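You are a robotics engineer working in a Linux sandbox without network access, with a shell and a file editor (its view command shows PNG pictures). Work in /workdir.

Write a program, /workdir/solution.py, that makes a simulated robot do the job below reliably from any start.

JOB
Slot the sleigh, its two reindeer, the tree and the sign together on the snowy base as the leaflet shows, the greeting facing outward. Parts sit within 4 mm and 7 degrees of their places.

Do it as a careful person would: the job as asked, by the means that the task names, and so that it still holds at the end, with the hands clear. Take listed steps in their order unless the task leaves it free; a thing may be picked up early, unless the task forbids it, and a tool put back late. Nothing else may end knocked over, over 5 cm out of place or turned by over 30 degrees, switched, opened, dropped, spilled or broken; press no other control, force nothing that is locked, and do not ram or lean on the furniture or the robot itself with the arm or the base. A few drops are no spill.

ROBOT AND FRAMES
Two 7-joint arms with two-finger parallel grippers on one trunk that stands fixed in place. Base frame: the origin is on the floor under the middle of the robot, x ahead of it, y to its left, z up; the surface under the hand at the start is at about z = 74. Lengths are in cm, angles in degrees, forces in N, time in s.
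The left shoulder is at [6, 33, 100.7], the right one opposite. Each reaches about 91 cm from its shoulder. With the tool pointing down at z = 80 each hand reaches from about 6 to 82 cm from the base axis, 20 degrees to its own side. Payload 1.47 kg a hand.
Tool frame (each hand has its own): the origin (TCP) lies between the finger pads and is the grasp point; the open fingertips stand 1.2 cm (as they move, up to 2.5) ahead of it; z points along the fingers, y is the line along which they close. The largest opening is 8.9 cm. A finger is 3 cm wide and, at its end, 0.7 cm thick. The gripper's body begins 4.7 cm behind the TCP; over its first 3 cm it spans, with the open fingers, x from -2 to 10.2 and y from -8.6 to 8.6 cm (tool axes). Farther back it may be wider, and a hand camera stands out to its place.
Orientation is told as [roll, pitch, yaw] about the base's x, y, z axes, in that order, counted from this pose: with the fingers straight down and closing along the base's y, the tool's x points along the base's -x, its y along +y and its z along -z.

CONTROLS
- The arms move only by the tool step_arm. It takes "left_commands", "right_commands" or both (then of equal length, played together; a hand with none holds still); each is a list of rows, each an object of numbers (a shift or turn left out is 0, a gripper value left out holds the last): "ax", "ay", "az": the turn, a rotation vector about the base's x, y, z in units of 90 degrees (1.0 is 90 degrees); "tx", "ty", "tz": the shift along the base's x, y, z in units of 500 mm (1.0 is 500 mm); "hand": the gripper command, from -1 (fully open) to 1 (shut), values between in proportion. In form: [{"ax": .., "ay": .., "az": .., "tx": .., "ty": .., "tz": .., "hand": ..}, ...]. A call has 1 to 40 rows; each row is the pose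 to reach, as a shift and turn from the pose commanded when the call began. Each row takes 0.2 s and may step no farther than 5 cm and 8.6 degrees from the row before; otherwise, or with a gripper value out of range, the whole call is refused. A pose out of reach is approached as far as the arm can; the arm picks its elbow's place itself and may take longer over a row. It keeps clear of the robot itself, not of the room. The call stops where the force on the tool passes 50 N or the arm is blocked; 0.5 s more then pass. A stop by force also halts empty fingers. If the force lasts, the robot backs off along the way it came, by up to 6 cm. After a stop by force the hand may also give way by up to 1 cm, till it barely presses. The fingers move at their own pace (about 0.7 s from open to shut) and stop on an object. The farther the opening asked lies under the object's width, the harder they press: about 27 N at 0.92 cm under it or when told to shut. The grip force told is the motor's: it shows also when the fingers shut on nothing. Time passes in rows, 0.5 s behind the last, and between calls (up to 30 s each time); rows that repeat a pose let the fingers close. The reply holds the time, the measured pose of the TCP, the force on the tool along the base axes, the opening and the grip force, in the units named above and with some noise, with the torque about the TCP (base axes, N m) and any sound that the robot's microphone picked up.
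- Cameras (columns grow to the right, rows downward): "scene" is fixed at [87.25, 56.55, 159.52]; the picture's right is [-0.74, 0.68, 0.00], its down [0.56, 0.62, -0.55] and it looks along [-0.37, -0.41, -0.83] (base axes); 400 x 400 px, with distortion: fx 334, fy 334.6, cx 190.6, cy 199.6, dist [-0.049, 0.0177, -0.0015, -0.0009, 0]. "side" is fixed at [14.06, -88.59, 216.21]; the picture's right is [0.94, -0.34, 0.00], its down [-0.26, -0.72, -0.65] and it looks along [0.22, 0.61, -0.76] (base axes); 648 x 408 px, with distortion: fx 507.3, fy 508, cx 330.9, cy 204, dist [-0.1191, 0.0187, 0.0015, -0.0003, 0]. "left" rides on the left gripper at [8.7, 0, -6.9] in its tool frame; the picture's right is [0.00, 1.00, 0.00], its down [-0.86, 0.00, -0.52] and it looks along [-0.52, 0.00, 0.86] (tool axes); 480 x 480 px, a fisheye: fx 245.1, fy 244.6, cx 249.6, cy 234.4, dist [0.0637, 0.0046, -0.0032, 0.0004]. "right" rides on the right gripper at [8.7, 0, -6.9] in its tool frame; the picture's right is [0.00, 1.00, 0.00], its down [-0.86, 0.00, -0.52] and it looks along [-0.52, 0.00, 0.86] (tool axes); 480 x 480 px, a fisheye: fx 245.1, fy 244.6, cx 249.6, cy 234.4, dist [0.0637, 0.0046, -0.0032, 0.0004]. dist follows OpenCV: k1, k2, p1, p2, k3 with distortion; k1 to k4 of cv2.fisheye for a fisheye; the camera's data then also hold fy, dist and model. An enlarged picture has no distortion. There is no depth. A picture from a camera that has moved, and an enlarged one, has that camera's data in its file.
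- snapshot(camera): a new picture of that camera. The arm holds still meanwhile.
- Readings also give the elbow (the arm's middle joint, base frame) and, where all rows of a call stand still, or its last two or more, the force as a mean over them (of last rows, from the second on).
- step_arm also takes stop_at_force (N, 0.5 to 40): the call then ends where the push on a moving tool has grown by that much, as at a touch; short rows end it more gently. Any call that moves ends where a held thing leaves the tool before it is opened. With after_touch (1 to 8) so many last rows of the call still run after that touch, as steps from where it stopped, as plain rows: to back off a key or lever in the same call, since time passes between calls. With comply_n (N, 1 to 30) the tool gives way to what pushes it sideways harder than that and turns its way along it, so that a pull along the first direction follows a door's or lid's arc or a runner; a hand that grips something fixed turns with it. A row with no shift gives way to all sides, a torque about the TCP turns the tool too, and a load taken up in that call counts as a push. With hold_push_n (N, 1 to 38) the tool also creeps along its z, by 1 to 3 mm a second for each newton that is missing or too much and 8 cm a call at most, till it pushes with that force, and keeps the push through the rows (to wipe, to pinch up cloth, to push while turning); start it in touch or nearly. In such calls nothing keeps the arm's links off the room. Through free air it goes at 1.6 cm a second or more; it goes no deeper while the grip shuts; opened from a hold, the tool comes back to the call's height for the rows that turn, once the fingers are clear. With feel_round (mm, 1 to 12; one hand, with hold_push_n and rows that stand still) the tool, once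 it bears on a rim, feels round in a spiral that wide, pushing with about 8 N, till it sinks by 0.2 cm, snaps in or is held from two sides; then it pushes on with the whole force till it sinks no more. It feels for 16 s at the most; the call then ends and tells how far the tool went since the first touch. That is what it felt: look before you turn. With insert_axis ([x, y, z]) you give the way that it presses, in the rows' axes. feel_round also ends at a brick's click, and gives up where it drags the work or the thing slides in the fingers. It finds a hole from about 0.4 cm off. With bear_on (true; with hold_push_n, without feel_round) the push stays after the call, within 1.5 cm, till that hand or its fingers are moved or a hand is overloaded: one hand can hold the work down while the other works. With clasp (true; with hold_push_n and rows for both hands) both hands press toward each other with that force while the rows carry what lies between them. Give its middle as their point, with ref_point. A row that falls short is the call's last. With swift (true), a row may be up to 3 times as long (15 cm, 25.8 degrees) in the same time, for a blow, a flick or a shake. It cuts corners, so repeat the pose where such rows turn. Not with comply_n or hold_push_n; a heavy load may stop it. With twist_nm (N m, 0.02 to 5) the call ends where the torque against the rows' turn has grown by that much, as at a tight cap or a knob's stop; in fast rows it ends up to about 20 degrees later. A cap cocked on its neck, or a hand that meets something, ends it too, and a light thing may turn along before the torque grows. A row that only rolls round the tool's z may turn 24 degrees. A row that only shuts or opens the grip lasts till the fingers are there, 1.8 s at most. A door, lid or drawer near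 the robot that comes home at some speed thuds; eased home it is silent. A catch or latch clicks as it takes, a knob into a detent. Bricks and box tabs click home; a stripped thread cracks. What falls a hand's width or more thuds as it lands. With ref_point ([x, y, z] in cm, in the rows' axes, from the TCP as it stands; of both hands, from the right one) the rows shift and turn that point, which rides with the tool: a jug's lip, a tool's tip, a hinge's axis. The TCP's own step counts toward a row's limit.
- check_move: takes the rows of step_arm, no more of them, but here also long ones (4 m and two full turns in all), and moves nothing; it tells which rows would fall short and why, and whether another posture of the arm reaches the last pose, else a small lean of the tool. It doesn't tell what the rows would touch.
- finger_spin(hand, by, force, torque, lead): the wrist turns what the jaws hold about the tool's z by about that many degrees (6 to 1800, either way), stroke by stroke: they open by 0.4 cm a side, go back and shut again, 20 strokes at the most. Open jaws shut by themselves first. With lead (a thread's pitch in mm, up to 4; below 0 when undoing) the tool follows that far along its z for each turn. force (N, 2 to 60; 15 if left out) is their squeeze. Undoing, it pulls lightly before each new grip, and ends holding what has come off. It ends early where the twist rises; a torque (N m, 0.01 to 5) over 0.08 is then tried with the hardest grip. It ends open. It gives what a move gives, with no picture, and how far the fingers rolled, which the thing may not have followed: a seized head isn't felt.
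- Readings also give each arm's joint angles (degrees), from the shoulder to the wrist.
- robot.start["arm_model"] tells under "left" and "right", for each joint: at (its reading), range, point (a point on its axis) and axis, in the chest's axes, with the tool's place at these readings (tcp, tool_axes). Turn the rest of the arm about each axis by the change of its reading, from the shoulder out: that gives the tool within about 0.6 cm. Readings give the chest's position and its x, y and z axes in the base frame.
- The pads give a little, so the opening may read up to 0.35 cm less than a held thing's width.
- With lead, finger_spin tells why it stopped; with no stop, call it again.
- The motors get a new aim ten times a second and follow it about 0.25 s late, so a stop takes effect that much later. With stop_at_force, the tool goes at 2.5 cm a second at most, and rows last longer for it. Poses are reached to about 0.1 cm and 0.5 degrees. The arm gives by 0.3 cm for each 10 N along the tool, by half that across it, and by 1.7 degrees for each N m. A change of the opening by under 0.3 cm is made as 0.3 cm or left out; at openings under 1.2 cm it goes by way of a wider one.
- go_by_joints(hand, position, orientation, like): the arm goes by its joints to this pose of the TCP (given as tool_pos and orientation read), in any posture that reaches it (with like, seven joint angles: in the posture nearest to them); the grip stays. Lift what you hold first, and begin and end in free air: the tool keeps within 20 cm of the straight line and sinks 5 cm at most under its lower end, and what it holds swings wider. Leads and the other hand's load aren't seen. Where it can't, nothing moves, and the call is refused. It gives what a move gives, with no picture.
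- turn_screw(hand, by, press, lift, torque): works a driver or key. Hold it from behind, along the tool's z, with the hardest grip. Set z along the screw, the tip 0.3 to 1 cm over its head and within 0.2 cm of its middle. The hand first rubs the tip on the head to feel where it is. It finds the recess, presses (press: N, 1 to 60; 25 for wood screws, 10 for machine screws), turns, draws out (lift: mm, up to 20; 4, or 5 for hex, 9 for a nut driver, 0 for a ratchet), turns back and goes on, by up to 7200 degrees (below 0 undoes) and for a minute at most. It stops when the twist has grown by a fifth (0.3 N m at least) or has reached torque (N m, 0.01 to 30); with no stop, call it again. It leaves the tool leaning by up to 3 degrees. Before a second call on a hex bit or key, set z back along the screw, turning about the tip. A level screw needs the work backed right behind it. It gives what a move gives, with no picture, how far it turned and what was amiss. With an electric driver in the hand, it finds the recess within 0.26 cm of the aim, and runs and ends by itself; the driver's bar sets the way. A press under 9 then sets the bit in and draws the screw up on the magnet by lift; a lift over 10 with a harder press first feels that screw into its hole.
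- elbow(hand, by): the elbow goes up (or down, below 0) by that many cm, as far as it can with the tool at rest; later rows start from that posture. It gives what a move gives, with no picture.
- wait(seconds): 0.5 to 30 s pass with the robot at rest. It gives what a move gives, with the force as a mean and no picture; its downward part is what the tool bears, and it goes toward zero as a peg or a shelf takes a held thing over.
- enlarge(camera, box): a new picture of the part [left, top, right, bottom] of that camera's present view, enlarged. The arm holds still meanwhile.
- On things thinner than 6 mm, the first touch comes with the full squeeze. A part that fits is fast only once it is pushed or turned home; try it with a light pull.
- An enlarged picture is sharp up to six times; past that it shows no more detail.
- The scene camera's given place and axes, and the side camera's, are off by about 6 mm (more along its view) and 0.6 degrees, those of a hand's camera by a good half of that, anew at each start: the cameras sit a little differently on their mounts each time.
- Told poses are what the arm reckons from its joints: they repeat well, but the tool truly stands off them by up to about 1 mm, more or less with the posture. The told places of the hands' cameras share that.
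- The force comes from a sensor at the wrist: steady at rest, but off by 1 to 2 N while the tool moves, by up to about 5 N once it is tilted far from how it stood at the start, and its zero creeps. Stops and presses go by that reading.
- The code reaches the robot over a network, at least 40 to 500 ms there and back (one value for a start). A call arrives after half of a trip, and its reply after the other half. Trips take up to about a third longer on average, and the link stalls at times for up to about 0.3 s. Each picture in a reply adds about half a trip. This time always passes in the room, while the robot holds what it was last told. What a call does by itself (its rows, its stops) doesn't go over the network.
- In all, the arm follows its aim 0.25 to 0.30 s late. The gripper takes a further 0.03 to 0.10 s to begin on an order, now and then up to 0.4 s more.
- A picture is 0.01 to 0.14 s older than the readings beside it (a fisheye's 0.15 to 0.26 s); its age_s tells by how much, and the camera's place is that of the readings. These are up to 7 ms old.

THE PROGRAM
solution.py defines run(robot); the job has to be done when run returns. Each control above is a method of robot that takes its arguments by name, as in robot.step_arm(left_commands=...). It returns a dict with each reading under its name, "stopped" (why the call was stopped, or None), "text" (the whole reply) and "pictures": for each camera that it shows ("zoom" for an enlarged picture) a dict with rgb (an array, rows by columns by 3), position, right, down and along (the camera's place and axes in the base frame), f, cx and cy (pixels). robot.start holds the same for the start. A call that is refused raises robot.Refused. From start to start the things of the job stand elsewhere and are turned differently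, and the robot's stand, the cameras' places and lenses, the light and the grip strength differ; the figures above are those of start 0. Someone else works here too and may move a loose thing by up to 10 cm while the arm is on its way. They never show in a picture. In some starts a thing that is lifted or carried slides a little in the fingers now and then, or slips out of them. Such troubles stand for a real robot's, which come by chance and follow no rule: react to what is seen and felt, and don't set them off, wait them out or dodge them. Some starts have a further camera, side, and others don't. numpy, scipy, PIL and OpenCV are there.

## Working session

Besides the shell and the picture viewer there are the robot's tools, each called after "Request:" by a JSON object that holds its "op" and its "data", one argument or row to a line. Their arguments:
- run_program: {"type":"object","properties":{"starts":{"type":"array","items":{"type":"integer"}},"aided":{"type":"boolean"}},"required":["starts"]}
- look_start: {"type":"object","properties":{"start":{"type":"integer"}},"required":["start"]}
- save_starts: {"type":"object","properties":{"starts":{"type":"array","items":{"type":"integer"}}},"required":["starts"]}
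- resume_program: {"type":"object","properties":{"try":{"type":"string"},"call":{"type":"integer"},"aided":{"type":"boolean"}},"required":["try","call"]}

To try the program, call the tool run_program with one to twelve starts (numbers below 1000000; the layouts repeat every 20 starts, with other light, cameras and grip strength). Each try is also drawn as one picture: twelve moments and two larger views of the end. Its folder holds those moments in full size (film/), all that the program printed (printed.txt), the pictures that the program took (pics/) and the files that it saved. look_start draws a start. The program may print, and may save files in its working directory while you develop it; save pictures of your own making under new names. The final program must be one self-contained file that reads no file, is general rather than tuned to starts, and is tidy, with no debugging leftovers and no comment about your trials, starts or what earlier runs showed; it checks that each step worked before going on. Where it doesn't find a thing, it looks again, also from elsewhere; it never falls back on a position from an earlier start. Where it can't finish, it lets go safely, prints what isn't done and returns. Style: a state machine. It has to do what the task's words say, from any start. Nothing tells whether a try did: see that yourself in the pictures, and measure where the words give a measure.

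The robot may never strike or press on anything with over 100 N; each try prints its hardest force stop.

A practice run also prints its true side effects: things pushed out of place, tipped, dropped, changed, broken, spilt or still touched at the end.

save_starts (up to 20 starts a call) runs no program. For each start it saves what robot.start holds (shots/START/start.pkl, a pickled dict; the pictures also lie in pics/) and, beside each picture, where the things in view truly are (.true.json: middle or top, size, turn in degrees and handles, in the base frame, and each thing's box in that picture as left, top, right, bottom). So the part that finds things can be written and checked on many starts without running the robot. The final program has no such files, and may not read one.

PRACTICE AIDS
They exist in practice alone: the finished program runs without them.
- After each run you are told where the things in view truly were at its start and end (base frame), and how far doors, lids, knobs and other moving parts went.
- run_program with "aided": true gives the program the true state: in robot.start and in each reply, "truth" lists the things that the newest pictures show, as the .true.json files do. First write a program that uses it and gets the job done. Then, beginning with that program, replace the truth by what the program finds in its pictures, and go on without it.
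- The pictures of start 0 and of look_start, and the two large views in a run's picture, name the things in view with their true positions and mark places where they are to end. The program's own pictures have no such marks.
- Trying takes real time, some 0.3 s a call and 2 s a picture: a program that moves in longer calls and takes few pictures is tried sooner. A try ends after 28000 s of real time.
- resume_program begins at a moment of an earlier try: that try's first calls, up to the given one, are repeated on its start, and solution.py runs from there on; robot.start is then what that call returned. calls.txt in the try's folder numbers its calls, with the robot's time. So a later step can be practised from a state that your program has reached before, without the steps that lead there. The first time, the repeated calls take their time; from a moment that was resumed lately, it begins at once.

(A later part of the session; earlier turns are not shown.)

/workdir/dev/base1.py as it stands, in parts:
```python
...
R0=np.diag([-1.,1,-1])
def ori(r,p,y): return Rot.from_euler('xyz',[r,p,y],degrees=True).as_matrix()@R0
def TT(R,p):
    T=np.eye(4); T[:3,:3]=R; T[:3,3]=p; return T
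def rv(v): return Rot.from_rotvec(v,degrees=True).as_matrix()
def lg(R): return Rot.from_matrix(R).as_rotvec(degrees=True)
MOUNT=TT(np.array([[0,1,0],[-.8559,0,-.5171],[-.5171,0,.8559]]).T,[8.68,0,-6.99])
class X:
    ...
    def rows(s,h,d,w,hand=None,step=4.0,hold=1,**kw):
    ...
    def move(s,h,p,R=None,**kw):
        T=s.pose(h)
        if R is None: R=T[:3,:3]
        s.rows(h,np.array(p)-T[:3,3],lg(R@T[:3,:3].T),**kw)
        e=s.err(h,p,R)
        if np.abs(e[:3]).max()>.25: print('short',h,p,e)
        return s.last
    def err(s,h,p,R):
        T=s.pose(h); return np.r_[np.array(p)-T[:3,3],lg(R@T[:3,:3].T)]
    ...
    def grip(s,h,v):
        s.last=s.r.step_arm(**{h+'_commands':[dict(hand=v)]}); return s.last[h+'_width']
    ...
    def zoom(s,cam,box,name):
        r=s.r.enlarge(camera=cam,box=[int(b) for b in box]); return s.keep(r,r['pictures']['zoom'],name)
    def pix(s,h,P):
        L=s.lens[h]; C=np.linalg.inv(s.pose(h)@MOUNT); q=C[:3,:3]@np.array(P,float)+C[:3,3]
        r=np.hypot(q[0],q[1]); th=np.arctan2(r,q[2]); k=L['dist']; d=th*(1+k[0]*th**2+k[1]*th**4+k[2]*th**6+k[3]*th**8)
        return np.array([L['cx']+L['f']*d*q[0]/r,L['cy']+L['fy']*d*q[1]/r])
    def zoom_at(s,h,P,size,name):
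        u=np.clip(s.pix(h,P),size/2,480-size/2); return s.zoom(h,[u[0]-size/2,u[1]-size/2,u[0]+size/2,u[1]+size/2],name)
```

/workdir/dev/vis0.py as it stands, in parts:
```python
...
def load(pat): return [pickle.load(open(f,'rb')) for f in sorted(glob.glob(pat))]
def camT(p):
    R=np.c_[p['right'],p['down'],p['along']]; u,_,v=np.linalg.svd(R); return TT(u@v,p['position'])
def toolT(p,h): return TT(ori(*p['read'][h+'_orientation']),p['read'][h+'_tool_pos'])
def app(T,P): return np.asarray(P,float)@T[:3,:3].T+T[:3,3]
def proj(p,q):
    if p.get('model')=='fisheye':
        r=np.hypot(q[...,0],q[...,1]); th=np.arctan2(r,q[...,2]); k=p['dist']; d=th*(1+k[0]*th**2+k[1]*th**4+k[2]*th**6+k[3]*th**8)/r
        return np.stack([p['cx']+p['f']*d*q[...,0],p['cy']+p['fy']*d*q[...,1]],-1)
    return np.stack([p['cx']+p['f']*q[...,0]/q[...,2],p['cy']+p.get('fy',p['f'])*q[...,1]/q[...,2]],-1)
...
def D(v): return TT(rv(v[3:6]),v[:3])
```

View /workdir/tmp/a.png

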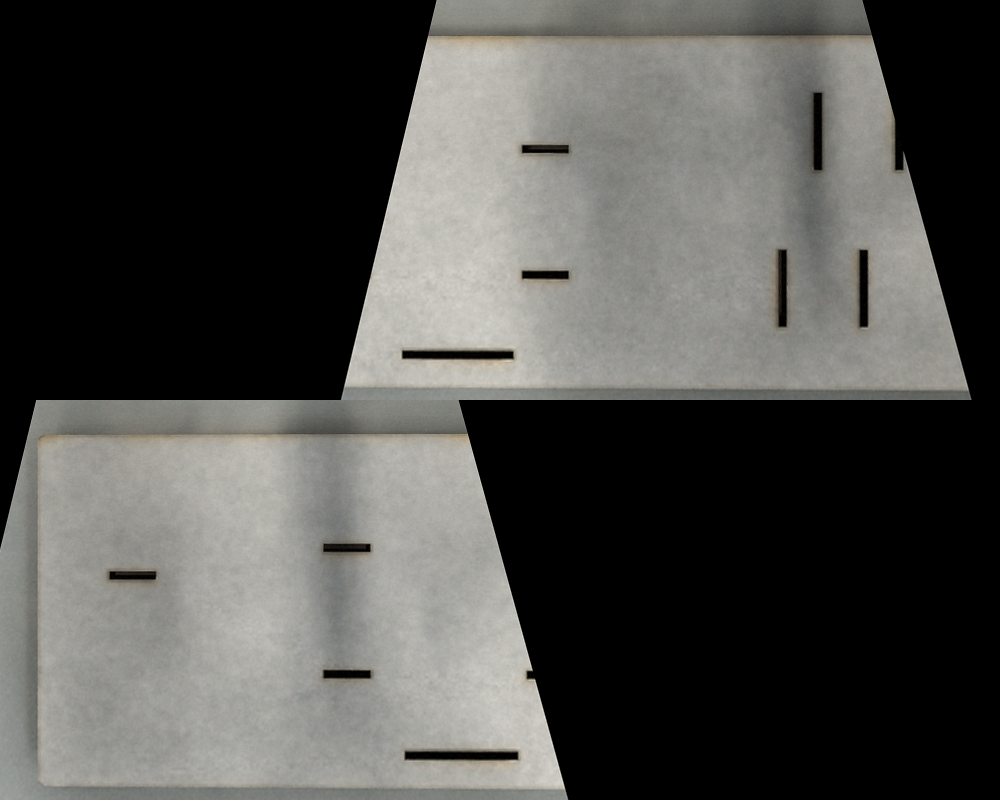

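View /workdir/tmp/b.png

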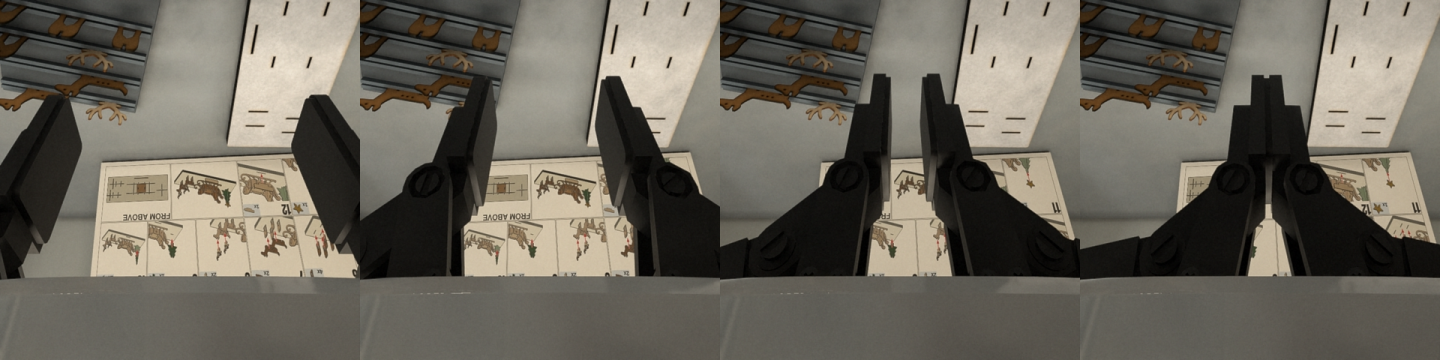

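```bash
cd /workdir; cat > dev/ba1.py <<'EOF'
from vis0 import *
S0=np.array([[-15.2,0,1.86,.34],[-6.65,2.5,1.86,.34],[-6.65,-2.5,1.86,.34],[1.35,2.5,1.86,.34],[1.35,-2.5,1.86,.34],[-2.15,-5.7,4.5,.34],
 [10.85,-3.1,.34,3.06],[14.1,-3.1,.34,3.06],[12.25,3.1,.34,3.06],[15.5,3.1,.34,3.06]])
U=[];Nn=[];I=[]
for k,s in enumerate(S0):
    for ax in (0,1):
        for sg in (-1,1):
            n=max(2,int(s[3-ax]/.15))
            for t in (np.linspace(-.42,.42,n) if n>2 else (-.15,.15)):
                u=[0,0]; u[ax]=sg*.5; u[1-ax]=t; m=[0,0,0]; m[ax]=sg; U.append(u); Nn.append(m); I.append(k)
U=np.array(U);Nn=np.array(Nn,float);I=np.array(I)
def pts(S): return np.c_[S[I,:2]+U*S[I,2:],np.zeros(len(I))]
def measure(p,M,P,r):
    g=p.setdefault('g',p['rgb'].astype(np.float32).mean(2))
    uv=proj(p,app(M,P)); t=proj(p,app(M,P+np.cross(Nn,[0,0,.01])))-uv; n=np.c_[t[:,1],-t[:,0]]; n/=np.linalg.norm(n,axis=1)[:,None]
    n*=np.sign(((proj(p,app(M,P+Nn*.01))-uv)*n).sum(1))[:,None]
    s=np.arange(-r-2,r+2.01,.25); Q=uv[:,None]+s[None,:,None]*n[:,None]
    pr=map_coordinates(g,[Q[...,1],Q[...,0]],order=3,mode='nearest')
    from scipy.ndimage import gaussian_filter1d
    d=gaussian_filter1d(pr,2.5,axis=1,order=1)[:,7:-7]; s=s[7:-7]
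    j=d.argmax(1).clip(1,len(s)-2); i=np.arange(len(j)); a,b,c=d[i,j-1],d[i,j],d[i,j+1]
    o=s[j]+.25*.5*(a-c)/(a-2*b+c-1e-9)
    ok=(b>4)&(uv>4).all(1)&(uv<475).all(1)&(abs(o)<r)&(app(M,P)[:,2]>0)
    return uv+o[:,None]*n,n,ok
B=TT(rv([0,0,-1]),[53.9,12.2,75.6])
import sys
res={}
S=S0.copy()
ps=load('runs/005_start0/p*_base_*.pkl')+load('runs/005_start0/p*_basefish_*.pkl')
for p in ps:
    p['h']=p['name'].split('_')[1]
    # coarse: best shift of the dark slots
    M=np.linalg.inv(camT(p))@B
    g=gaussian_filter(p['rgb'].astype(np.float32).mean(2),1.5)-gaussian_filter(p['rgb'].astype(np.float32).mean(2),8)
    C=pts(S*[1,1,.5,.5]); best=None
    for dx in np.arange(-1,1.01,.1):
        for dy in np.arange(-1,1.01,.1):
            uv=proj(p,app(M,C+[dx,dy,0])); v=map_coordinates(g,[uv[:,1],uv[:,0]],order=1).sum()
            if best is None or v<best[0]: best=(v,dx,dy)
    p['M']=M@D(np.r_[best[1],best[2],0,0,0,0])
def total(use,free_slots=True):
    pass
for it,r in enumerate((5,3,2,2)):
    for p in ps: p['m']=measure(p,p['M'],pts(S),r)
    def f(x,ret=False):
        Sx=S+x[:40].reshape(10,4); P=pts(Sx); out=[(Sx-S0)[:,:2].ravel()*.5]
        for k,p in enumerate(ps):
            e=x[40+6*k:46+6*k]; M=p['M']@D(e); q,n,ok=p['m']
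            out.append(((proj(p,app(M,P[ok]))-q[ok])*n[ok]).sum(1)); out.append(e*.3)
        return np.concatenate(out)
    o=least_squares(f,np.zeros(40+6*len(ps)),loss='soft_l1',f_scale=.3,max_nfev=6,x_scale='jac')
    S=S+o.x[:40].reshape(10,4)
    for k,p in enumerate(ps): p['M']=p['M']@D(o.x[40+6*k:46+6*k])
    print(it,np.median(abs(o.fun)),o.fun.std())
print(S)
pickle.dump((S,[{k:v for k,v in p.items() if k not in('rgb','g')} for p in ps],pts(S)),open('tmp/ba1.pkl','wb'))
EOF
cd dev; cd ..; time PYTHONPATH=dev python3 dev/ba1.py
cat > dev/ba2.py <<'EOF'
from vis0 import *
S,ps,P=pickle.load(open('tmp/ba1.pkl','rb'))
B=TT(rv([0,0,-1]),[53.9,12.2,75.6])
for h in ('left','right'):
  for src in ('cam','tool'):
    qs=[p for p in ps if p['h']==h and p['m'][2].sum()>50]
    def cam(p,x): return (camT(p) if src=='cam' else TT(camT(p)[:3,:3],toolT(p,h)[:3,3]+camT(p)[:3,:3]@MOUNT[:3,:3].T@MOUNT[:3,3]))@D(x[:6])
    def one(p,x):
        q,n,ok=p['m']; M=np.linalg.inv(cam(p,x))@B@D(x[6:12])
        return ((proj(p,app(M,P[ok]*(1+x[12]*0)))-q[ok])*n[ok]).sum(1)
    o=least_squares(lambda x:np.concatenate([one(p,x) for p in qs]),np.zeros(13),loss='soft_l1',f_scale=1)
    print(h,src,o.x,np.median(abs(o.fun)))
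    if 1:
      E=[]
      for p in qs:
        q,n,ok=p['m']; c=P[ok].mean(0); e=app(cam(p,o.x)@p['M'],c)-app(B@D(o.x[6:12]),c); E.append(e*10)
      print('  rms mm',np.sqrt((np.array(E)**2).mean(0)))
      if src=='cam': print(np.array(E).T.round(2))
EOF
PYTHONPATH=dev python3 dev/ba2.py
```

```text
Traceback (most recent call last):
  File "/workdir/dev/ba1.py", line 1, in <module>
    from vis0 import *
  File "/workdir/dev/vis0.py", line 2, in <module>
    from base1 import *
  File "/workdir/dev/base1.py", line 1, in <module>
    import numpy as np, cv2, pickle, time, json
ModuleNotFoundError: No module named 'cv2'

real	0m0.108s
user	0m0.158s
sys	0m0.021s
Traceback (most recent call last):
  File "/workdir/dev/ba2.py", line 1, in <module>
    from vis0 import *
  File "/workdir/dev/vis0.py", line 2, in <module>
    from base1 import *
  File "/workdir/dev/base1.py", line 1, in <module>
    import numpy as np, cv2, pickle, time, json
ModuleNotFoundError: No module named 'cv2'
```

```bash
cd /workdir; echo $PYTHONPATH; time python3 dev/ba1.py;  python3 dev/ba2.py
```

```text
0 0.17537750309534755 0.5633561017725194
1 0.15474828188257758 0.41610102770317026
2 0.11417166577983537 0.23942275633212126
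3 0.09578101940677224 0.19878208381733184
[[-15.2     0.      1.86    0.34 ]
 [ -6.749   2.553   1.866   0.322]
 [ -6.755  -2.499   1.871   0.327]
 [  1.321   2.566   1.876   0.316]
 [  1.326  -2.495   1.88    0.323]
 [ -2.213  -5.735   4.512   0.332]
 [ 10.853  -2.999   0.324   3.09 ]
 [ 14.096  -2.996   0.33    3.086]
 [ 12.257   3.282   0.327   3.083]
 [ 15.499   3.29    0.327   3.094]]
left cam [-0.169 -0.323 -0.351  0.274 -0.869 -0.149 -0.038  0.039  0.041  0.109  0.231 -0.325  0.   ] 0.447209453166487
  rms mm [2.1   0.369 0.689]
[[ 0.22  1.07 -0.91  0.43  0.16  2.79  0.29  1.14 -0.75  0.36 -3.92  0.99 -0.35 -4.06 -6.85  0.36  0.14  0.17  0.18 -0.36  0.55]
 [-0.15 -0.34 -0.24  0.06 -0.22 -0.28  0.1   0.44  0.88  0.36 -0.01 -0.86  0.22 -0.15 -0.14  0.36  0.12  0.22  0.14 -0.61  0.12]
 [-0.1   0.09  0.46  0.73 -0.42 -1.06  0.14 -1.23  1.7   0.12  0.5  -1.57  0.61 -0.35  0.37 -0.09 -0.15 -0.15 -0.16  0.1  -0.18]]
left tool [-0.164 -0.363 -0.281  0.263 -0.901 -0.125 -0.049 -0.038 -0.012  0.112  0.27  -0.356  0.   ] 0.35812360745809124
  rms mm [2.085 0.368 0.755]
right cam [-0.22   0.252  0.24  -0.065 -0.263  0.251  0.015  0.009  0.108  0.142  0.253 -0.255  0.   ] 0.2931871557704325
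  rms mm [4.382 0.262 0.7  ]
[[  0.31   0.96  -0.41 -13.74   0.43   0.05  -7.69   1.06   0.21   0.05  -0.17   0.32   0.65 -12.75   0.05   0.05   0.04   0.48   0.88  -2.84  -0.03   0.27]
 [  0.01  -0.15   0.06  -0.07   0.01   0.12   0.21   0.39   0.14  -0.31   0.14  -0.49   0.5    0.01   0.18   0.18   0.18   0.05  -0.2   -0.3   -0.6   -0.21]
 [ -0.13  -0.18  -0.8   -0.69  -1.21  -0.15  -0.23  -1.79  -0.5   -0.54  -0.34  -0.35  -0.82  -0.16  -0.51  -0.51  -0.52  -0.41  -0.55  -0.98  -0.65  -0.87]]
right tool [-0.217  0.288  0.263  0.027 -0.243  0.224 -0.026 -0.04   0.05   0.107  0.261 -0.232  0.   ] 0.31716644509664194
  rms mm [4.372 0.267 0.671]
real	0m20.289s
user	0m26.081s
sys	0m0.428s
```

```bash
cd /workdir; python3 - <<'EOF'
s=open('dev/ba1.py').read()
head=s[:s.index("B=TT(rv")]
open('dev/ba0.py','w').write(head)
EOF
cat > dev/ba3.py <<'EOF'
from ba0 import *
S,_,_=pickle.load(open('tmp/ba1.pkl','rb')); S[0,:2]=[-15.3,0.03]
ps=load('runs/005_start0/p*_base_*.pkl')
ps=[p for i,p in enumerate(ps) if i not in (12,13,14,15,16,39)]
B=TT(rv([0,0,-1]),[53.9,12.2,75.6])@D(np.array([-.03,0,.05,.11,.25,-.3]))
X={'left':D(np.array([-0.164,-0.363,-0.281,0.263,-0.901,-0.125])),'right':D(np.array([-0.217,0.288,0.263,0.027,-0.243,0.224]))}
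for p in ps: p['h']=p['name'].split('_')[1]
src=sys.argv[1]
def cam(p): return (camT(p) if src=='cam' else TT(camT(p)[:3,:3],toolT(p,p['h'])[:3,3]+camT(p)[:3,:3]@MOUNT[:3,:3].T@MOUNT[:3,3]))
for p in ps: p['C']=cam(p)
for it,r in enumerate((7,5,3,2,2)):
    for p in ps: p['m']=measure(p,np.linalg.inv(p['C']@X[p['h']])@B,pts(S),r)
    def f(x):
        Sx=S+x[:40].reshape(10,4); P=pts(Sx); out=[(Sx-S0)[:,:2].ravel()*.5]
        XX={'left':X['left']@D(x[40:46]),'right':X['right']@D(x[46:52])}; BB=B@D(x[52:58])
        for k,p in enumerate(ps):
            M=np.linalg.inv(p['C']@XX[p['h']])@BB; q,n,ok=p['m']
            out.append(((proj(p,app(M,P[ok]))-q[ok])*n[ok]).sum(1))
        return np.concatenate(out)
    o=least_squares(f,np.zeros(58),loss='soft_l1',f_scale=.5,max_nfev=8,x_scale='jac'); x=o.x
    S=S+x[:40].reshape(10,4); X={'left':X['left']@D(x[40:46]),'right':X['right']@D(x[46:52])}; B=B@D(x[52:58])
    print(it,np.median(abs(o.fun)),o.fun.std())
print(S); print(B[:3,3],lg(B[:3,:3]))
for h in X: print(h,X[h][:3,3],lg(X[h][:3,:3]))
P=pts(S)
for p in ps:
    q,n,ok=p['m']; c=P[ok].mean(0); M=np.linalg.inv(p['C']@X[p['h']])@B
    if ok.sum()<30: continue
    o=least_squares(lambda e:np.r_[((proj(p,app(M@D(np.r_[e[:3],0,0,e[3]]),P[ok]-c)+M[:3,:3]@c)-q[ok])*n[ok]).sum(1),e*2],np.zeros(4),loss='soft_l1',f_scale=.3)
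    print(p['h'],ok.sum(),(o.x*[10,10,10,1]).round(2),np.median(abs(o.fun)).round(2),p['read'][p['h']+'_orientation'],p['read'][p['h']+'_tool_pos'])
EOF
python3 dev/ba3.py cam | head -18; python3 dev/ba3.py tool
```

```text
0 0.3142416470972156 0.4741021379923952
1 0.29590848540664977 0.45974397588470933
2 0.2955117104110972 0.4595162701759298
3 0.2956325653391176 0.4595159931555501
4 0.2956456217970187 0.4595161841058698
[[-15.2     0.    -33.312  52.92 ]
 [ -6.567   2.463   1.849   0.321]
 [ -6.568  -2.54    1.856   0.324]
 [  1.421   2.458   1.849   0.315]
 [  1.419  -2.542   1.852   0.319]
 [ -2.072  -5.743   4.444   0.327]
 [ 10.784  -3.037   0.322   3.027]
 [ 13.972  -3.041   0.325   3.025]
 [ 12.188   3.146   0.325   3.04 ]
 [ 15.371   3.138   0.323   3.025]]
[53.794 12.277 75.672] [ 0.086 -0.202 -1.151]
left [-0.256 -0.371 -0.121] [ 0.221 -0.732 -0.163]
right [-0.23   0.141  0.499] [-0.123 -0.244  0.179]
0 0.23099614330437826 0.4172160077360035
1 0.23328503813686402 0.40646719709070334
2 0.23462722332133656 0.4064443199509613
3 0.23460542427850206 0.40644496749802256
4 0.23460660221739105 0.40644493379934377
[[-15.2     0.     13.613 -23.799]
 [ -6.588   2.464   1.852   0.322]
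 [ -6.589  -2.543   1.858   0.325]
 [  1.414   2.461   1.854   0.316]
 [  1.412  -2.546   1.855   0.32 ]
 [ -2.084  -5.749   4.45    0.327]
 [ 10.795  -3.041   0.32    3.04 ]
 [ 13.993  -3.046   0.327   3.035]
 [ 12.204   3.157   0.324   3.048]
 [ 15.394   3.144   0.322   3.033]]
[53.779 12.215 75.615] [ 0.081 -0.103 -1.196]
left [-0.231 -0.424 -0.075] [ 0.19  -0.791 -0.135]
right [-0.254  0.194  0.498] [-0.026 -0.208  0.221]
right 176 [-0.03 -0.06  0.06  0.02] 0.05 [0.0, 0.0, 0.0] [55.16, 12.21, 90.0]
right 176 [ 0.14 -0.33 -0.09  0.01] 0.06 [0.0, 0.0, 0.0] [49.13, 12.22, 89.96]
right 246 [-0.09 -0.03 -0.51  0.07] 0.09 [0.1, -0.1, 0.0] [61.0, 11.89, 89.9]
right 176 [0.19 0.08 0.07 0.02] 0.1 [0.1, -0.1, 0.0] [56.73, 12.2, 84.0]
right 264 [-0.03  0.28  0.06  0.03] 0.06 [0.1, -0.1, 0.0] [53.14, 12.11, 97.99]
right 352 [0.27 0.06 0.03 0.06] 0.08 [-0.1, -19.8, -0.1] [47.92, 12.18, 93.33]
right 176 [0.06 0.09 0.26 0.02] 0.06 [0.0, 9.7, -0.1] [56.68, 12.13, 88.92]
right 176 [ 0.07 -0.03  0.39 -0.02] 0.07 [19.9, 0.1, -0.2] [54.81, 6.77, 90.4]
right 176 [-0.05  0.09  0.22  0.03] 0.07 [-8.3, 0.0, -0.1] [54.71, 14.48, 90.44]
right 231 [ 0.11 -0.08 -0.32  0.  ] 0.1 [0.4, -0.1, 45.2] [54.27, 14.44, 89.97]
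right 216 [-0.2   0.35  0.27 -0.  ] 0.08 [-0.1, -0.2, 67.0] [53.15, 14.73, 90.0]
right 210 [ 0.04 -0.49  0.28 -0.01] 0.07 [0.1, -2.7, 69.5] [52.88, 13.88, 90.34]
right 176 [ 0.08 -0.05 -0.02  0.05] 0.05 [0.2, 0.4, 0.3] [55.25, 12.22, 90.01]
right 217 [0.03 0.07 0.07 0.06] 0.12 [0.2, 0.3, -45.0] [54.26, 9.96, 90.03]
right 176 [-0.05 -0.04  0.36  0.06] 0.09 [0.0, 0.0, -90.4] [52.02, 9.03, 90.03]
left 176 [ 0.03 -0.14 -0.19 -0.04] 0.07 [0.0, 0.0, 0.0] [55.14, 12.22, 89.98]
left 176 [ 0.22 -0.16 -0.01 -0.03] 0.05 [0.0, 0.0, 0.0] [49.13, 12.25, 90.03]
left 252 [ 0.17 -0.29 -0.04 -0.03] 0.1 [0.2, 0.3, 0.0] [65.16, 12.23, 90.03]
left 176 [-0.05 -0.07 -0.01 -0.06] 0.07 [-0.2, 0.2, 0.0] [56.74, 12.21, 84.07]
left 264 [ 0.05 -0.05 -0.26 -0.03] 0.08 [0.2, -0.2, 0.0] [53.09, 12.26, 98.03]
left 352 [ 0.2  -0.    0.07 -0.03] 0.07 [0.3, -20.3, -0.3] [47.8, 12.25, 93.31]
left 176 [-0.08 -0.04 -0.31  0.01] 0.06 [0.1, 19.5, -0.3] [59.86, 12.2, 87.53]
left 176 [ 0.1   0.1  -0.14 -0.03] 0.06 [19.6, -0.1, 0.1] [54.84, 6.83, 90.42]
left 180 [-0.2   0.18 -0.    0.04] 0.06 [-20.1, 0.0, 0.0] [54.84, 17.7, 90.46]
left 197 [-0.08  0.29  0.04  0.04] 0.04 [0.4, -0.1, -44.7] [54.27, 9.92, 90.03]
left 176 [-0.03 -0.08  0.2   0.04] 0.07 [-0.2, 0.1, -90.0] [52.09, 9.02, 90.02]
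left 206 [-0.42 -0.07 -0.34  0.12] 0.07 [-0.2, -20.4, -89.8] [51.97, 16.33, 93.49]
left 263 [-0.03  0.13  0.18  0.04] 0.07 [0.3, 0.1, -90.1] [59.96, 9.03, 89.96]
left 122 [-0.03 -0.09 -0.23  0.02] 0.07 [-0.2, -0.1, -90.1] [44.02, 9.0, 90.01]
left 176 [-0.06  0.01  0.24  0.03] 0.05 [0.2, 0.3, -135.1] [49.73, 9.93, 90.11]
left 176 [ 0.21 -0.   -0.03 -0.02] 0.05 [0.3, -0.3, 179.8] [48.84, 12.13, 90.08]
left 213 [-0.3   0.3   0.13  0.06] 0.06 [0.4, -0.1, -90.0] [52.02, 10.33, 95.08]
left 176 [-0.18  0.03 -0.08  0.  ] 0.06 [0.0, 0.1, -0.1] [55.17, 12.18, 89.99]
left 190 [0.09 0.22 0.06 0.03] 0.08 [-0.3, -0.2, 18.3] [54.8, 13.15, 90.0]
```

```bash
cd /workdir; cat > dev/kin0.py <<'EOF'
class Kin:
    def __init__(s,start,h):
        m=start['arm_model'][h]; C=np.array(start['chest axes']).T; c=np.array(start['chest position'])
        s.q0=np.radians(m['at']); s.lo,s.hi=np.radians(m['range']).T
        s.P=np.array(m['point'])@C.T+c; A=np.array(m['axis'])@C.T; s.A=A/np.linalg.norm(A,axis=1)[:,None]
        u,_,v=np.linalg.svd(C@np.array(m['tool_axes']).T); s.T0=TT(u@v,C@np.array(m['tcp'])+c)
        s.K=np.array([[[0,-a[2],a[1]],[a[2],0,-a[0]],[-a[1],a[0],0]] for a in s.A]); s.K2=s.K@s.K
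    def fk(s,q):
        d=q-s.q0; Rs=np.eye(3)+np.sin(d)[:,None,None]*s.K+(1-np.cos(d))[:,None,None]*s.K2
        R=np.eye(3); t=np.zeros(3); P=np.empty((7,3)); A=np.empty((7,3))
        for i in range(7):
            P[i]=R@s.P[i]+t; A[i]=R@s.A[i]; R=R@Rs[i]; t=P[i]-R@s.P[i]
        return TT(R,t)@s.T0,P,A
    def ik(s,T,q,n=60):
        q=np.array(q,float)
        for i in range(n):
            F,P,A=s.fk(q); e=np.r_[(T[:3,3]-F[:3,3])/30,cv2.Rodrigues(T[:3,:3]@F[:3,:3].T)[0].ravel()]
            if np.abs(e).max()<1e-3: return q
            J=np.r_[np.cross(A,F[:3,3]-P).T/30,A.T]
            dq=J.T@np.linalg.solve(J@J.T+np.eye(6)*2e-3,e); q=np.clip(q+dq*min(1,.4/np.abs(dq).max()),s.lo,s.hi)
        return None
EOF
cat > dev/reach1.py <<'EOF'
from vis0 import *
exec(open('/workdir/dev/kin0.py').read())
s=pickle.load(open('shots/0/start.pkl','rb'))
K={h:Kin(s,h) for h in('left','right')}
for p in load('runs/005_start0/p*_base_*.pkl')[::4]:
    h=p['name'].split('_')[1]; F,P,A=K[h].fk(np.radians(p['read'][h+'_joint angles'])); T=toolT(p,h); print(h,F[:3,3]-T[:3,3],lg(F[:3,:3]@T[:3,:3].T),P[3]-p['read'][h+'_elbow'])
for z in (79,82,85,88,92,96):
    for r in np.arange(75,60,-.25):
        if K['right'].ik(TT(ori(0,0,0),[6+r,-33,z]),np.radians([0,50,0,50,0,80,-170]),300) is not None: print(z,r); break
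tg=dict(wallN=(-2.6,-2.5,0,'l'),wallF=(-2.6,2.5,0,'l'),back=(-7.3,0,90,'l'),dash=(2.5,0,90,'l'),seat=(-2.6,0,90,'r'),leg1=(14,-3,90,'r'),leg2=(15.4,3.2,90,'r'),ant1=(16,-3,90,'r'),ant2=(17.4,3.2,90,'r'),tree=(-15,0,0,'l'),sign=(-2.1,-5.7,0,'l'))
sh=dict(l=np.array([6,33]),r=np.array([6,-33]))
print(list(tg))
for i in range(20):
    th=json.load(open(f'shots/{i}/pics/000_scene.true.json'))['things']; b=th[0]; B=TT(rv([0,0,b['yaw']]),b['centre'])
    o=''
    for k,(x,y,a,h) in tg.items():
        P=app(B,[x,y,0])[:2]; d=np.linalg.norm(P-sh[h]); d2=np.linalg.norm(P-sh['l' if h=='r' else 'r'])
        o+=' %2.0f%s'%(d,('/%2.0f'%d2 if d>69 else '   '))
    print('%2d %5.0f'%(i,b['yaw']),o,' | wall2 %.0f body2 %.0f'%(np.linalg.norm(th[3]['centre'][:2]-sh['l']),np.linalg.norm(app(TT(rv([0,0,th[12]['yaw']]),th[12]['centre']),[4,4.4,0])[:2]-sh['r'])))
EOF
python3 dev/reach1.py
```

```text
right [-0.042  0.062 -0.032] [-0.064  0.059  0.157] [-0.033  0.063  0.016]
right [ 0.022 -0.033 -0.077] [-0.127 -0.009  0.025] [ 0.042 -0.012 -0.066]
right [ 0.04  -0.047 -0.051] [-0.045  0.053 -0.049] [ 0.083 -0.038  0.013]
right [-0.032  0.058 -0.023] [0.03  0.038 0.078] [ 0.045  0.    -0.047]
right [ 0.048  0.027 -0.037] [-0.004 -0.044  0.062] [0.028 0.006 0.021]
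left [0.034 0.02  0.045] [ 0.013 -0.084  0.029] [-0.023 -0.04  -0.054]
left [ 0.005  0.022 -0.017] [-0.054  0.078  0.081] [ 0.021 -0.01   0.011]
left [-0.025  0.009 -0.062] [0.072 0.012 0.009] [-0.032  0.035 -0.047]
left [-0.024  0.006  0.031] [ 0.014 -0.036  0.06 ] [-0.003  0.018  0.007]
left [ 0.019  0.047 -0.007] [-0.046  0.029  0.096] [-0.01   0.072  0.034]
79 72.25
82 72.0
85 71.75
88 71.25
92 70.25
96 69.25
['wallN', 'wallF', 'back', 'dash', 'seat', 'leg1', 'leg2', 'ant1', 'ant2', 'tree', 'sign']
 0    -1  51    49    46    55    64    75/66 80/66 76/68 81/68 39    53     | wall2 62 body2 56
 1    22  65    61    61    65    48    64    66    66    68    60    69     | wall2 56 body2 70
 2    11  58    55    52    60    69    82/72 86/71 84/74 88/72 46    60     | wall2 72 body2 67
 3   -44  61    63    57    67    65    67    74/80 68    75/82 50    61     | wall2 64 body2 63
 4   149  65    65    70/61 60    59    55    48    54    48    77/66 64     | wall2 54 body2 62
 5    72  63    58    62    58    52    67    65    69    67    66    65     | wall2 68 body2 67
 6  -162  65    69    71/78 63    73/67 59    55    57    53    77/86 63     | wall2 75 body2 73
 7    17  56    52    52    57    54    69/67 72/64 71/69 74/66 48    59     | wall2 64 body2 66
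 8   163  60    62    65    56    57    50    44    49    43    73/66 59     | wall2 70 body2 57
 9    19  57    53    52    59    68    83/70 86/68 85/72 88/70 46    59     | wall2 65 body2 75
10  -147  50    55    55    50    66    51    48    49    46    60    48     | wall2 65 body2 68
11    27  59    55    54    60    64    80/70 82/66 82/71 84/68 50    62     | wall2 72 body2 73
12    96  61    57    62    57    71/59 83/57 80/50 85/56 81/50 66    64     | wall2 66 body2 72
13  -180  58    59    63    53    74/58 65    59    64    58    70/84 56     | wall2 68 body2 68
14   147  65    66    70/60 61    57    54    48    53    47    78/65 65     | wall2 62 body2 71
15     0  62    58    57    64    50    64    68    66    70/74 52    64     | wall2 64 body2 62
16   -18  48    48    43    53    65    71/65 77/66 72/67 78/68 35    49     | wall2 62 body2 70
17    -9  60    58    55    64    61    72/75 77/75 74/77 79/77 48    62     | wall2 64 body2 64
18  -127  44    49    48    46    64    47    46    45    44    51    41     | wall2 68 body2 67
19    -1  58    55    53    60    52    65    69    67    70/71 47    61     | wall2 60 body2 58
```

```bash
cd /workdir; cat dev/kin0.py >> dev/base1.py; cat >> dev/base1.py <<'EOF'
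def euler(R): return [float(a) for a in Rot.from_matrix(R@R0).as_euler('xyz',degrees=True)]
def jump(x,h,p,R,seed):
    K=Kin(x.r.start,h); q=K.ik(TT(R,p),np.radians(seed),200)
    x.last=x.r.go_by_joints(hand=h,position=[float(a) for a in p],orientation=euler(R),like=[float(a) for a in np.degrees(q)])
    print('jump',h,np.degrees(q).round(),x.last[h+'_joint angles'],x.err(h,p,R),x.last['t'],x.last['stopped'])
def tiles(x,h,P,name,size=90):
    U=np.array([x.pix(h,p) for p in P]); lo=U.min(0); hi=U.max(0)
    n=np.maximum(1,np.ceil((hi-lo-10)/(size-10))).astype(int)
    for j in range(n[1]):
        for i in range(n[0]):
            c=(lo+hi)/2+(np.array([i,j])-(n-1)/2)*(size-10); c=np.clip(c,size/2,480-size/2)
            x.zoom(h,[c[0]-size/2,c[1]-size/2,c[0]+size/2,c[1]+size/2],name)
EOF
cat dev/base1.py > solution.py; cat >> solution.py <<'EOF'
def run(robot):
    x=X(robot)
    x.move('right',[42,-22,100],ori(0,0,0))
    jump(x,'right',[45,-22,100],ori(0,-65,90),[0,0,0,100,0,80,100])
    print(x.last['text'])
    for yaw,gs in ((-90,(-1,0,.5,.7,.93)),(0,(.7,-1,.93)),(-180,(.7,))):
        x.move('left',[45,8,92],ori(0,0,yaw) if yaw!=-180 else ori(0,0,-170))
        for g in gs:
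            print(yaw,g,x.grip('left',g))
            x.zoom_at('right',[45,8,98],170,'grip')
            if g in(.93,): x.zoom_at('right',[45,8,92],80,'tip')
    x.move('left',[45,20,90],ori(0,0,-90))
    def rd(h): return np.r_[x.last[h+'_tool_pos'],x.last[h+'_orientation']]
    h='left'; a=rd(h)
    def t(name,d,w=(0,0,0),n=1,**kw):
        for i in range(n):
            x.rows(h,np.array(d,float),np.array(w,float),**kw); print(name,(rd(h)-a).round(2),x.last[h+'_wrist_force'],x.last['t'])
    t('zero',[0,0,0],n=4)
    t('x+.01',[.01,0,0],n=12)
    t('x-.01',[-.01,0,0],n=12)
    t('x+.05',[.05,0,0],n=5)
    t('y+.05',[0,.05,0],n=5)
    t('z+.05',[0,0,.05],n=5)
    t('x+.3',[.3,0,0],n=3)
    t('x-.3',[-.3,0,0],n=3)
    t('z-1',[0,0,-1],n=3)
    t('z+1',[0,0,1],n=3)
    t('rx.1',[0,0,0],[.1,0,0],n=10)
    t('rx-.1',[0,0,0],[-.1,0,0],n=10)
    t('rx1',[0,0,0],[1,0,0],n=2)
    t('rx-1',[0,0,0],[-1,0,0],n=2)
    x.move('left',[54,12.2,80],ori(0,0,-90),hand=1)
    x.rows(h,np.array([0,0,-3.]),np.zeros(3),stop_at_force=3); print(x.last['text'])
    x.last=robot.wait(seconds=.5); print(x.last['text'])
    x.last=robot.step_arm(left_commands=[dict(tx=-i*.5/50) for i in range(1,25)],hold_push_n=12); print(x.last['text'])
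    x.rows(h,np.array([0,0,12.]),np.zeros(3))
    x.move('left',[38,46,90]); x.move('left',[38,46,77])
    x.rows(h,np.array([7,0,0.]),np.zeros(3),step=.4,stop_at_force=25); print(x.last['text'])
    x.rows(h,np.array([-3,0,0.]),np.zeros(3)); x.rows(h,np.array([0,0,12.]),np.zeros(3))
EOF
```

```text
(no output)
```

Request:
{"op": "run_program", "data": {
  "starts": [0]
}}

```text
start 0: the program ran to its end; ended at 134 s after 115 calls; force stops 0; side effects: none; picture: runs/006_start0/film.png
truly, at the start (base frame, cm): snowy base middle [53.9, 12.2, 74.8], turned -1.0 degrees; sleigh wall middle [62.7, 43.4, 80.5], turned -96.0 degrees; seat bearer middle [45.7, 50.3, 76.5], turned -96.0 degrees; sleigh wall middle [67.1, 43.0, 80.5], turned -96.0 degrees; seat bearer middle [44.7, 40.4, 76.5], turned -96.0 degrees; sleigh backrest middle [54.4, 49.5, 78.1], turned -96.0 degrees; sleigh dashboard middle [53.4, 39.5, 77.3], turned -96.0 degrees; sleigh seat middle [41.2, -14.6, 76.3], turned -104.0 degrees; short tree half middle [58.8, 49.0, 79.6], turned -96.0 degrees; tall tree half middle [57.8, 39.1, 80.3], turned -96.0 degrees; tree star middle [48.9, 38.2, 77.2], turned -96.0 degrees; greeting sign middle [50.0, 48.9, 76.8], turned -96.0 degrees; reindeer body middle [57.5, -15.0, 77.9], turned -104.0 degrees; reindeer leg piece middle [49.7, -9.6, 78.2], turned -104.0 degrees; reindeer leg piece middle [48.0, -16.4, 78.2], turned -104.0 degrees; antler piece middle [53.0, -14.5, 77.6], turned -104.0 degrees
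truly, at the end (base frame, cm): snowy base middle [53.8, 12.2, 74.8], turned -1.0 degrees; sleigh wall middle [64.9, 43.3, 80.5], turned -96.0 degrees; seat bearer middle [47.9, 50.3, 76.5], turned -96.0 degrees; sleigh wall middle [69.3, 42.9, 80.5], turned -96.0 degrees; seat bearer middle [46.9, 40.3, 76.5], turned -96.0 degrees; sleigh backrest middle [56.7, 49.4, 78.1], turned -96.0 degrees; sleigh dashboard middle [55.7, 39.4, 77.3], turned -96.0 degrees; sleigh seat middle [41.2, -14.6, 76.3], turned -104.0 degrees; short tree half middle [61.1, 48.9, 79.6], turned -96.0 degrees; tall tree half middle [60.0, 39.0, 80.3], turned -96.0 degrees; tree star middle [51.1, 38.1, 77.2], turned -96.0 degrees; greeting sign middle [52.2, 48.8, 76.8], turned -96.0 degrees; reindeer body middle [57.5, -15.0, 77.9], turned -104.0 degrees; reindeer leg piece middle [49.7, -9.6, 78.2], turned -104.0 degrees; reindeer leg piece middle [48.0, -16.4, 78.2], turned -104.0 degrees; antler piece middle [53.0, -14.5, 77.6], turned -104.0 degrees
 0.0, 0.0], [0.0, 1.0, 0.0], [0.0, 0.0, 1.0]]
stopped in row 1 (left hand): the force on the tool changed by as much as was asked; the commanded pose now lies on the row's line, as far along as the tool got
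t: 115.7
left_tool_pos: [54.01, 12.16, 78.08]
left_orientation: [0.0, -0.1, -90.3]
left_wrist_force: [-1.2, 0.4, 2.7]
left_mean force: [-0.41, 0.31, 0.55]
left_wrist_torque: [0.01, 0.0, 0.03]
left_width: 0.0
left_grasp_force: 20.1
left_joint angles: [-106.0, -42.1, 124.3, 113.1, 46.1, 50.3, 82.6]
left_elbow: [16.18, 13.2, 120.52]
right_tool_pos: [44.97, -21.98, 99.98]
right_orientation: [0.1, -65.1, 90.0]
right_wrist_force: [-0.1, 0.8, -0.4]
right_mean force: [-0.06, 0.75, -0.48]
right_wrist_torque: [0.01, 0.0, -0.01]
right_width: 8.88
right_grasp_force: 0.0
right_joint angles: [-3.6, -4.4, -11.7, 133.1, 60.5, 85.1, 49.2]
right_elbow: [8.8, -34.19, 130.3]
chest position: [0.01, 0.0, 100.7]
chest axes: [[1.0, 0.0, 0.0], [0.0, 1.0, 0.0], [0.0, 0.0, 1.0]]
t: 121.1
left_tool_pos: [42.72, 12.12, 78.09]
left_orientation: [0.9, -0.1, -90.3]
left_wrist_force: [6.7, 0.3, 11.9]
left_wrist_torque: [0.09, -0.14, -0.06]
left_width: 0.0
left_grasp_force: 20.2
left_joint angles: [-80.5, -29.9, 112.3, 136.6, 45.3, 39.6, 87.0]
left_elbow: [8.11, 16.1, 125.09]
right_tool_pos: [44.97, -21.99, 99.98]
right_orientation: [0.2, -65.1, 90.0]
right_wrist_force: [0.0, 0.6, -0.4]
right_wrist_torque: [0.03, 0.0, 0.0]
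right_width: 8.88
right_grasp_force: 0.0
right_joint angles: [-3.6, -4.4, -11.7, 133.1, 60.5, 85.1, 49.2]
right_elbow: [8.8, -34.19, 130.3]
left joints allow a turn about the tool's z of: [290.0, -100.0]
chest position: [0.01, -0.01, 100.7]
chest axes: [[1.0, 0.0, 0.0], [0.0, 1.0, 0.0001], [0.0, -0.0001, 1.0]]
t: 131.3
left_tool_pos: [44.83, 45.95, 77.04]
left_orientation: [-0.2, -0.2, -90.5]
left_wrist_force: [-6.5, -0.9, 5.5]
left_wrist_torque: [-0.09, 0.03, -0.05]
left_width: 0.0
left_grasp_force: 20.3
left_joint angles: [-61.9, 14.9, 41.4, 140.8, -19.9, 29.6, 85.6]
left_elbow: [14.41, 41.4, 128.0]
right_tool_pos: [44.95, -21.99, 99.99]
right_orientation: [0.1, -65.1, 90.0]
right_wrist_force: [-0.2, 0.6, -0.5]
right_wrist_torque: [0.03, -0.01, -0.02]
right_width: 8.88
right_grasp_force: 0.0
right_joint angles: [-3.6, -4.4, -11.7, 133.1, 60.5, 85.1, 49.2]
right_elbow: [8.8, -34.19, 130.3]
left joints allow a turn about the tool's z of: [290.0, -100.0]
chest position: [-0.01, -0.01, 100.7]
chest axes: [[1.0, 0.0, 0.0002], [0.0, 1.0, 0.0001], [-0.0002, -0.0001, 1.0]]
```

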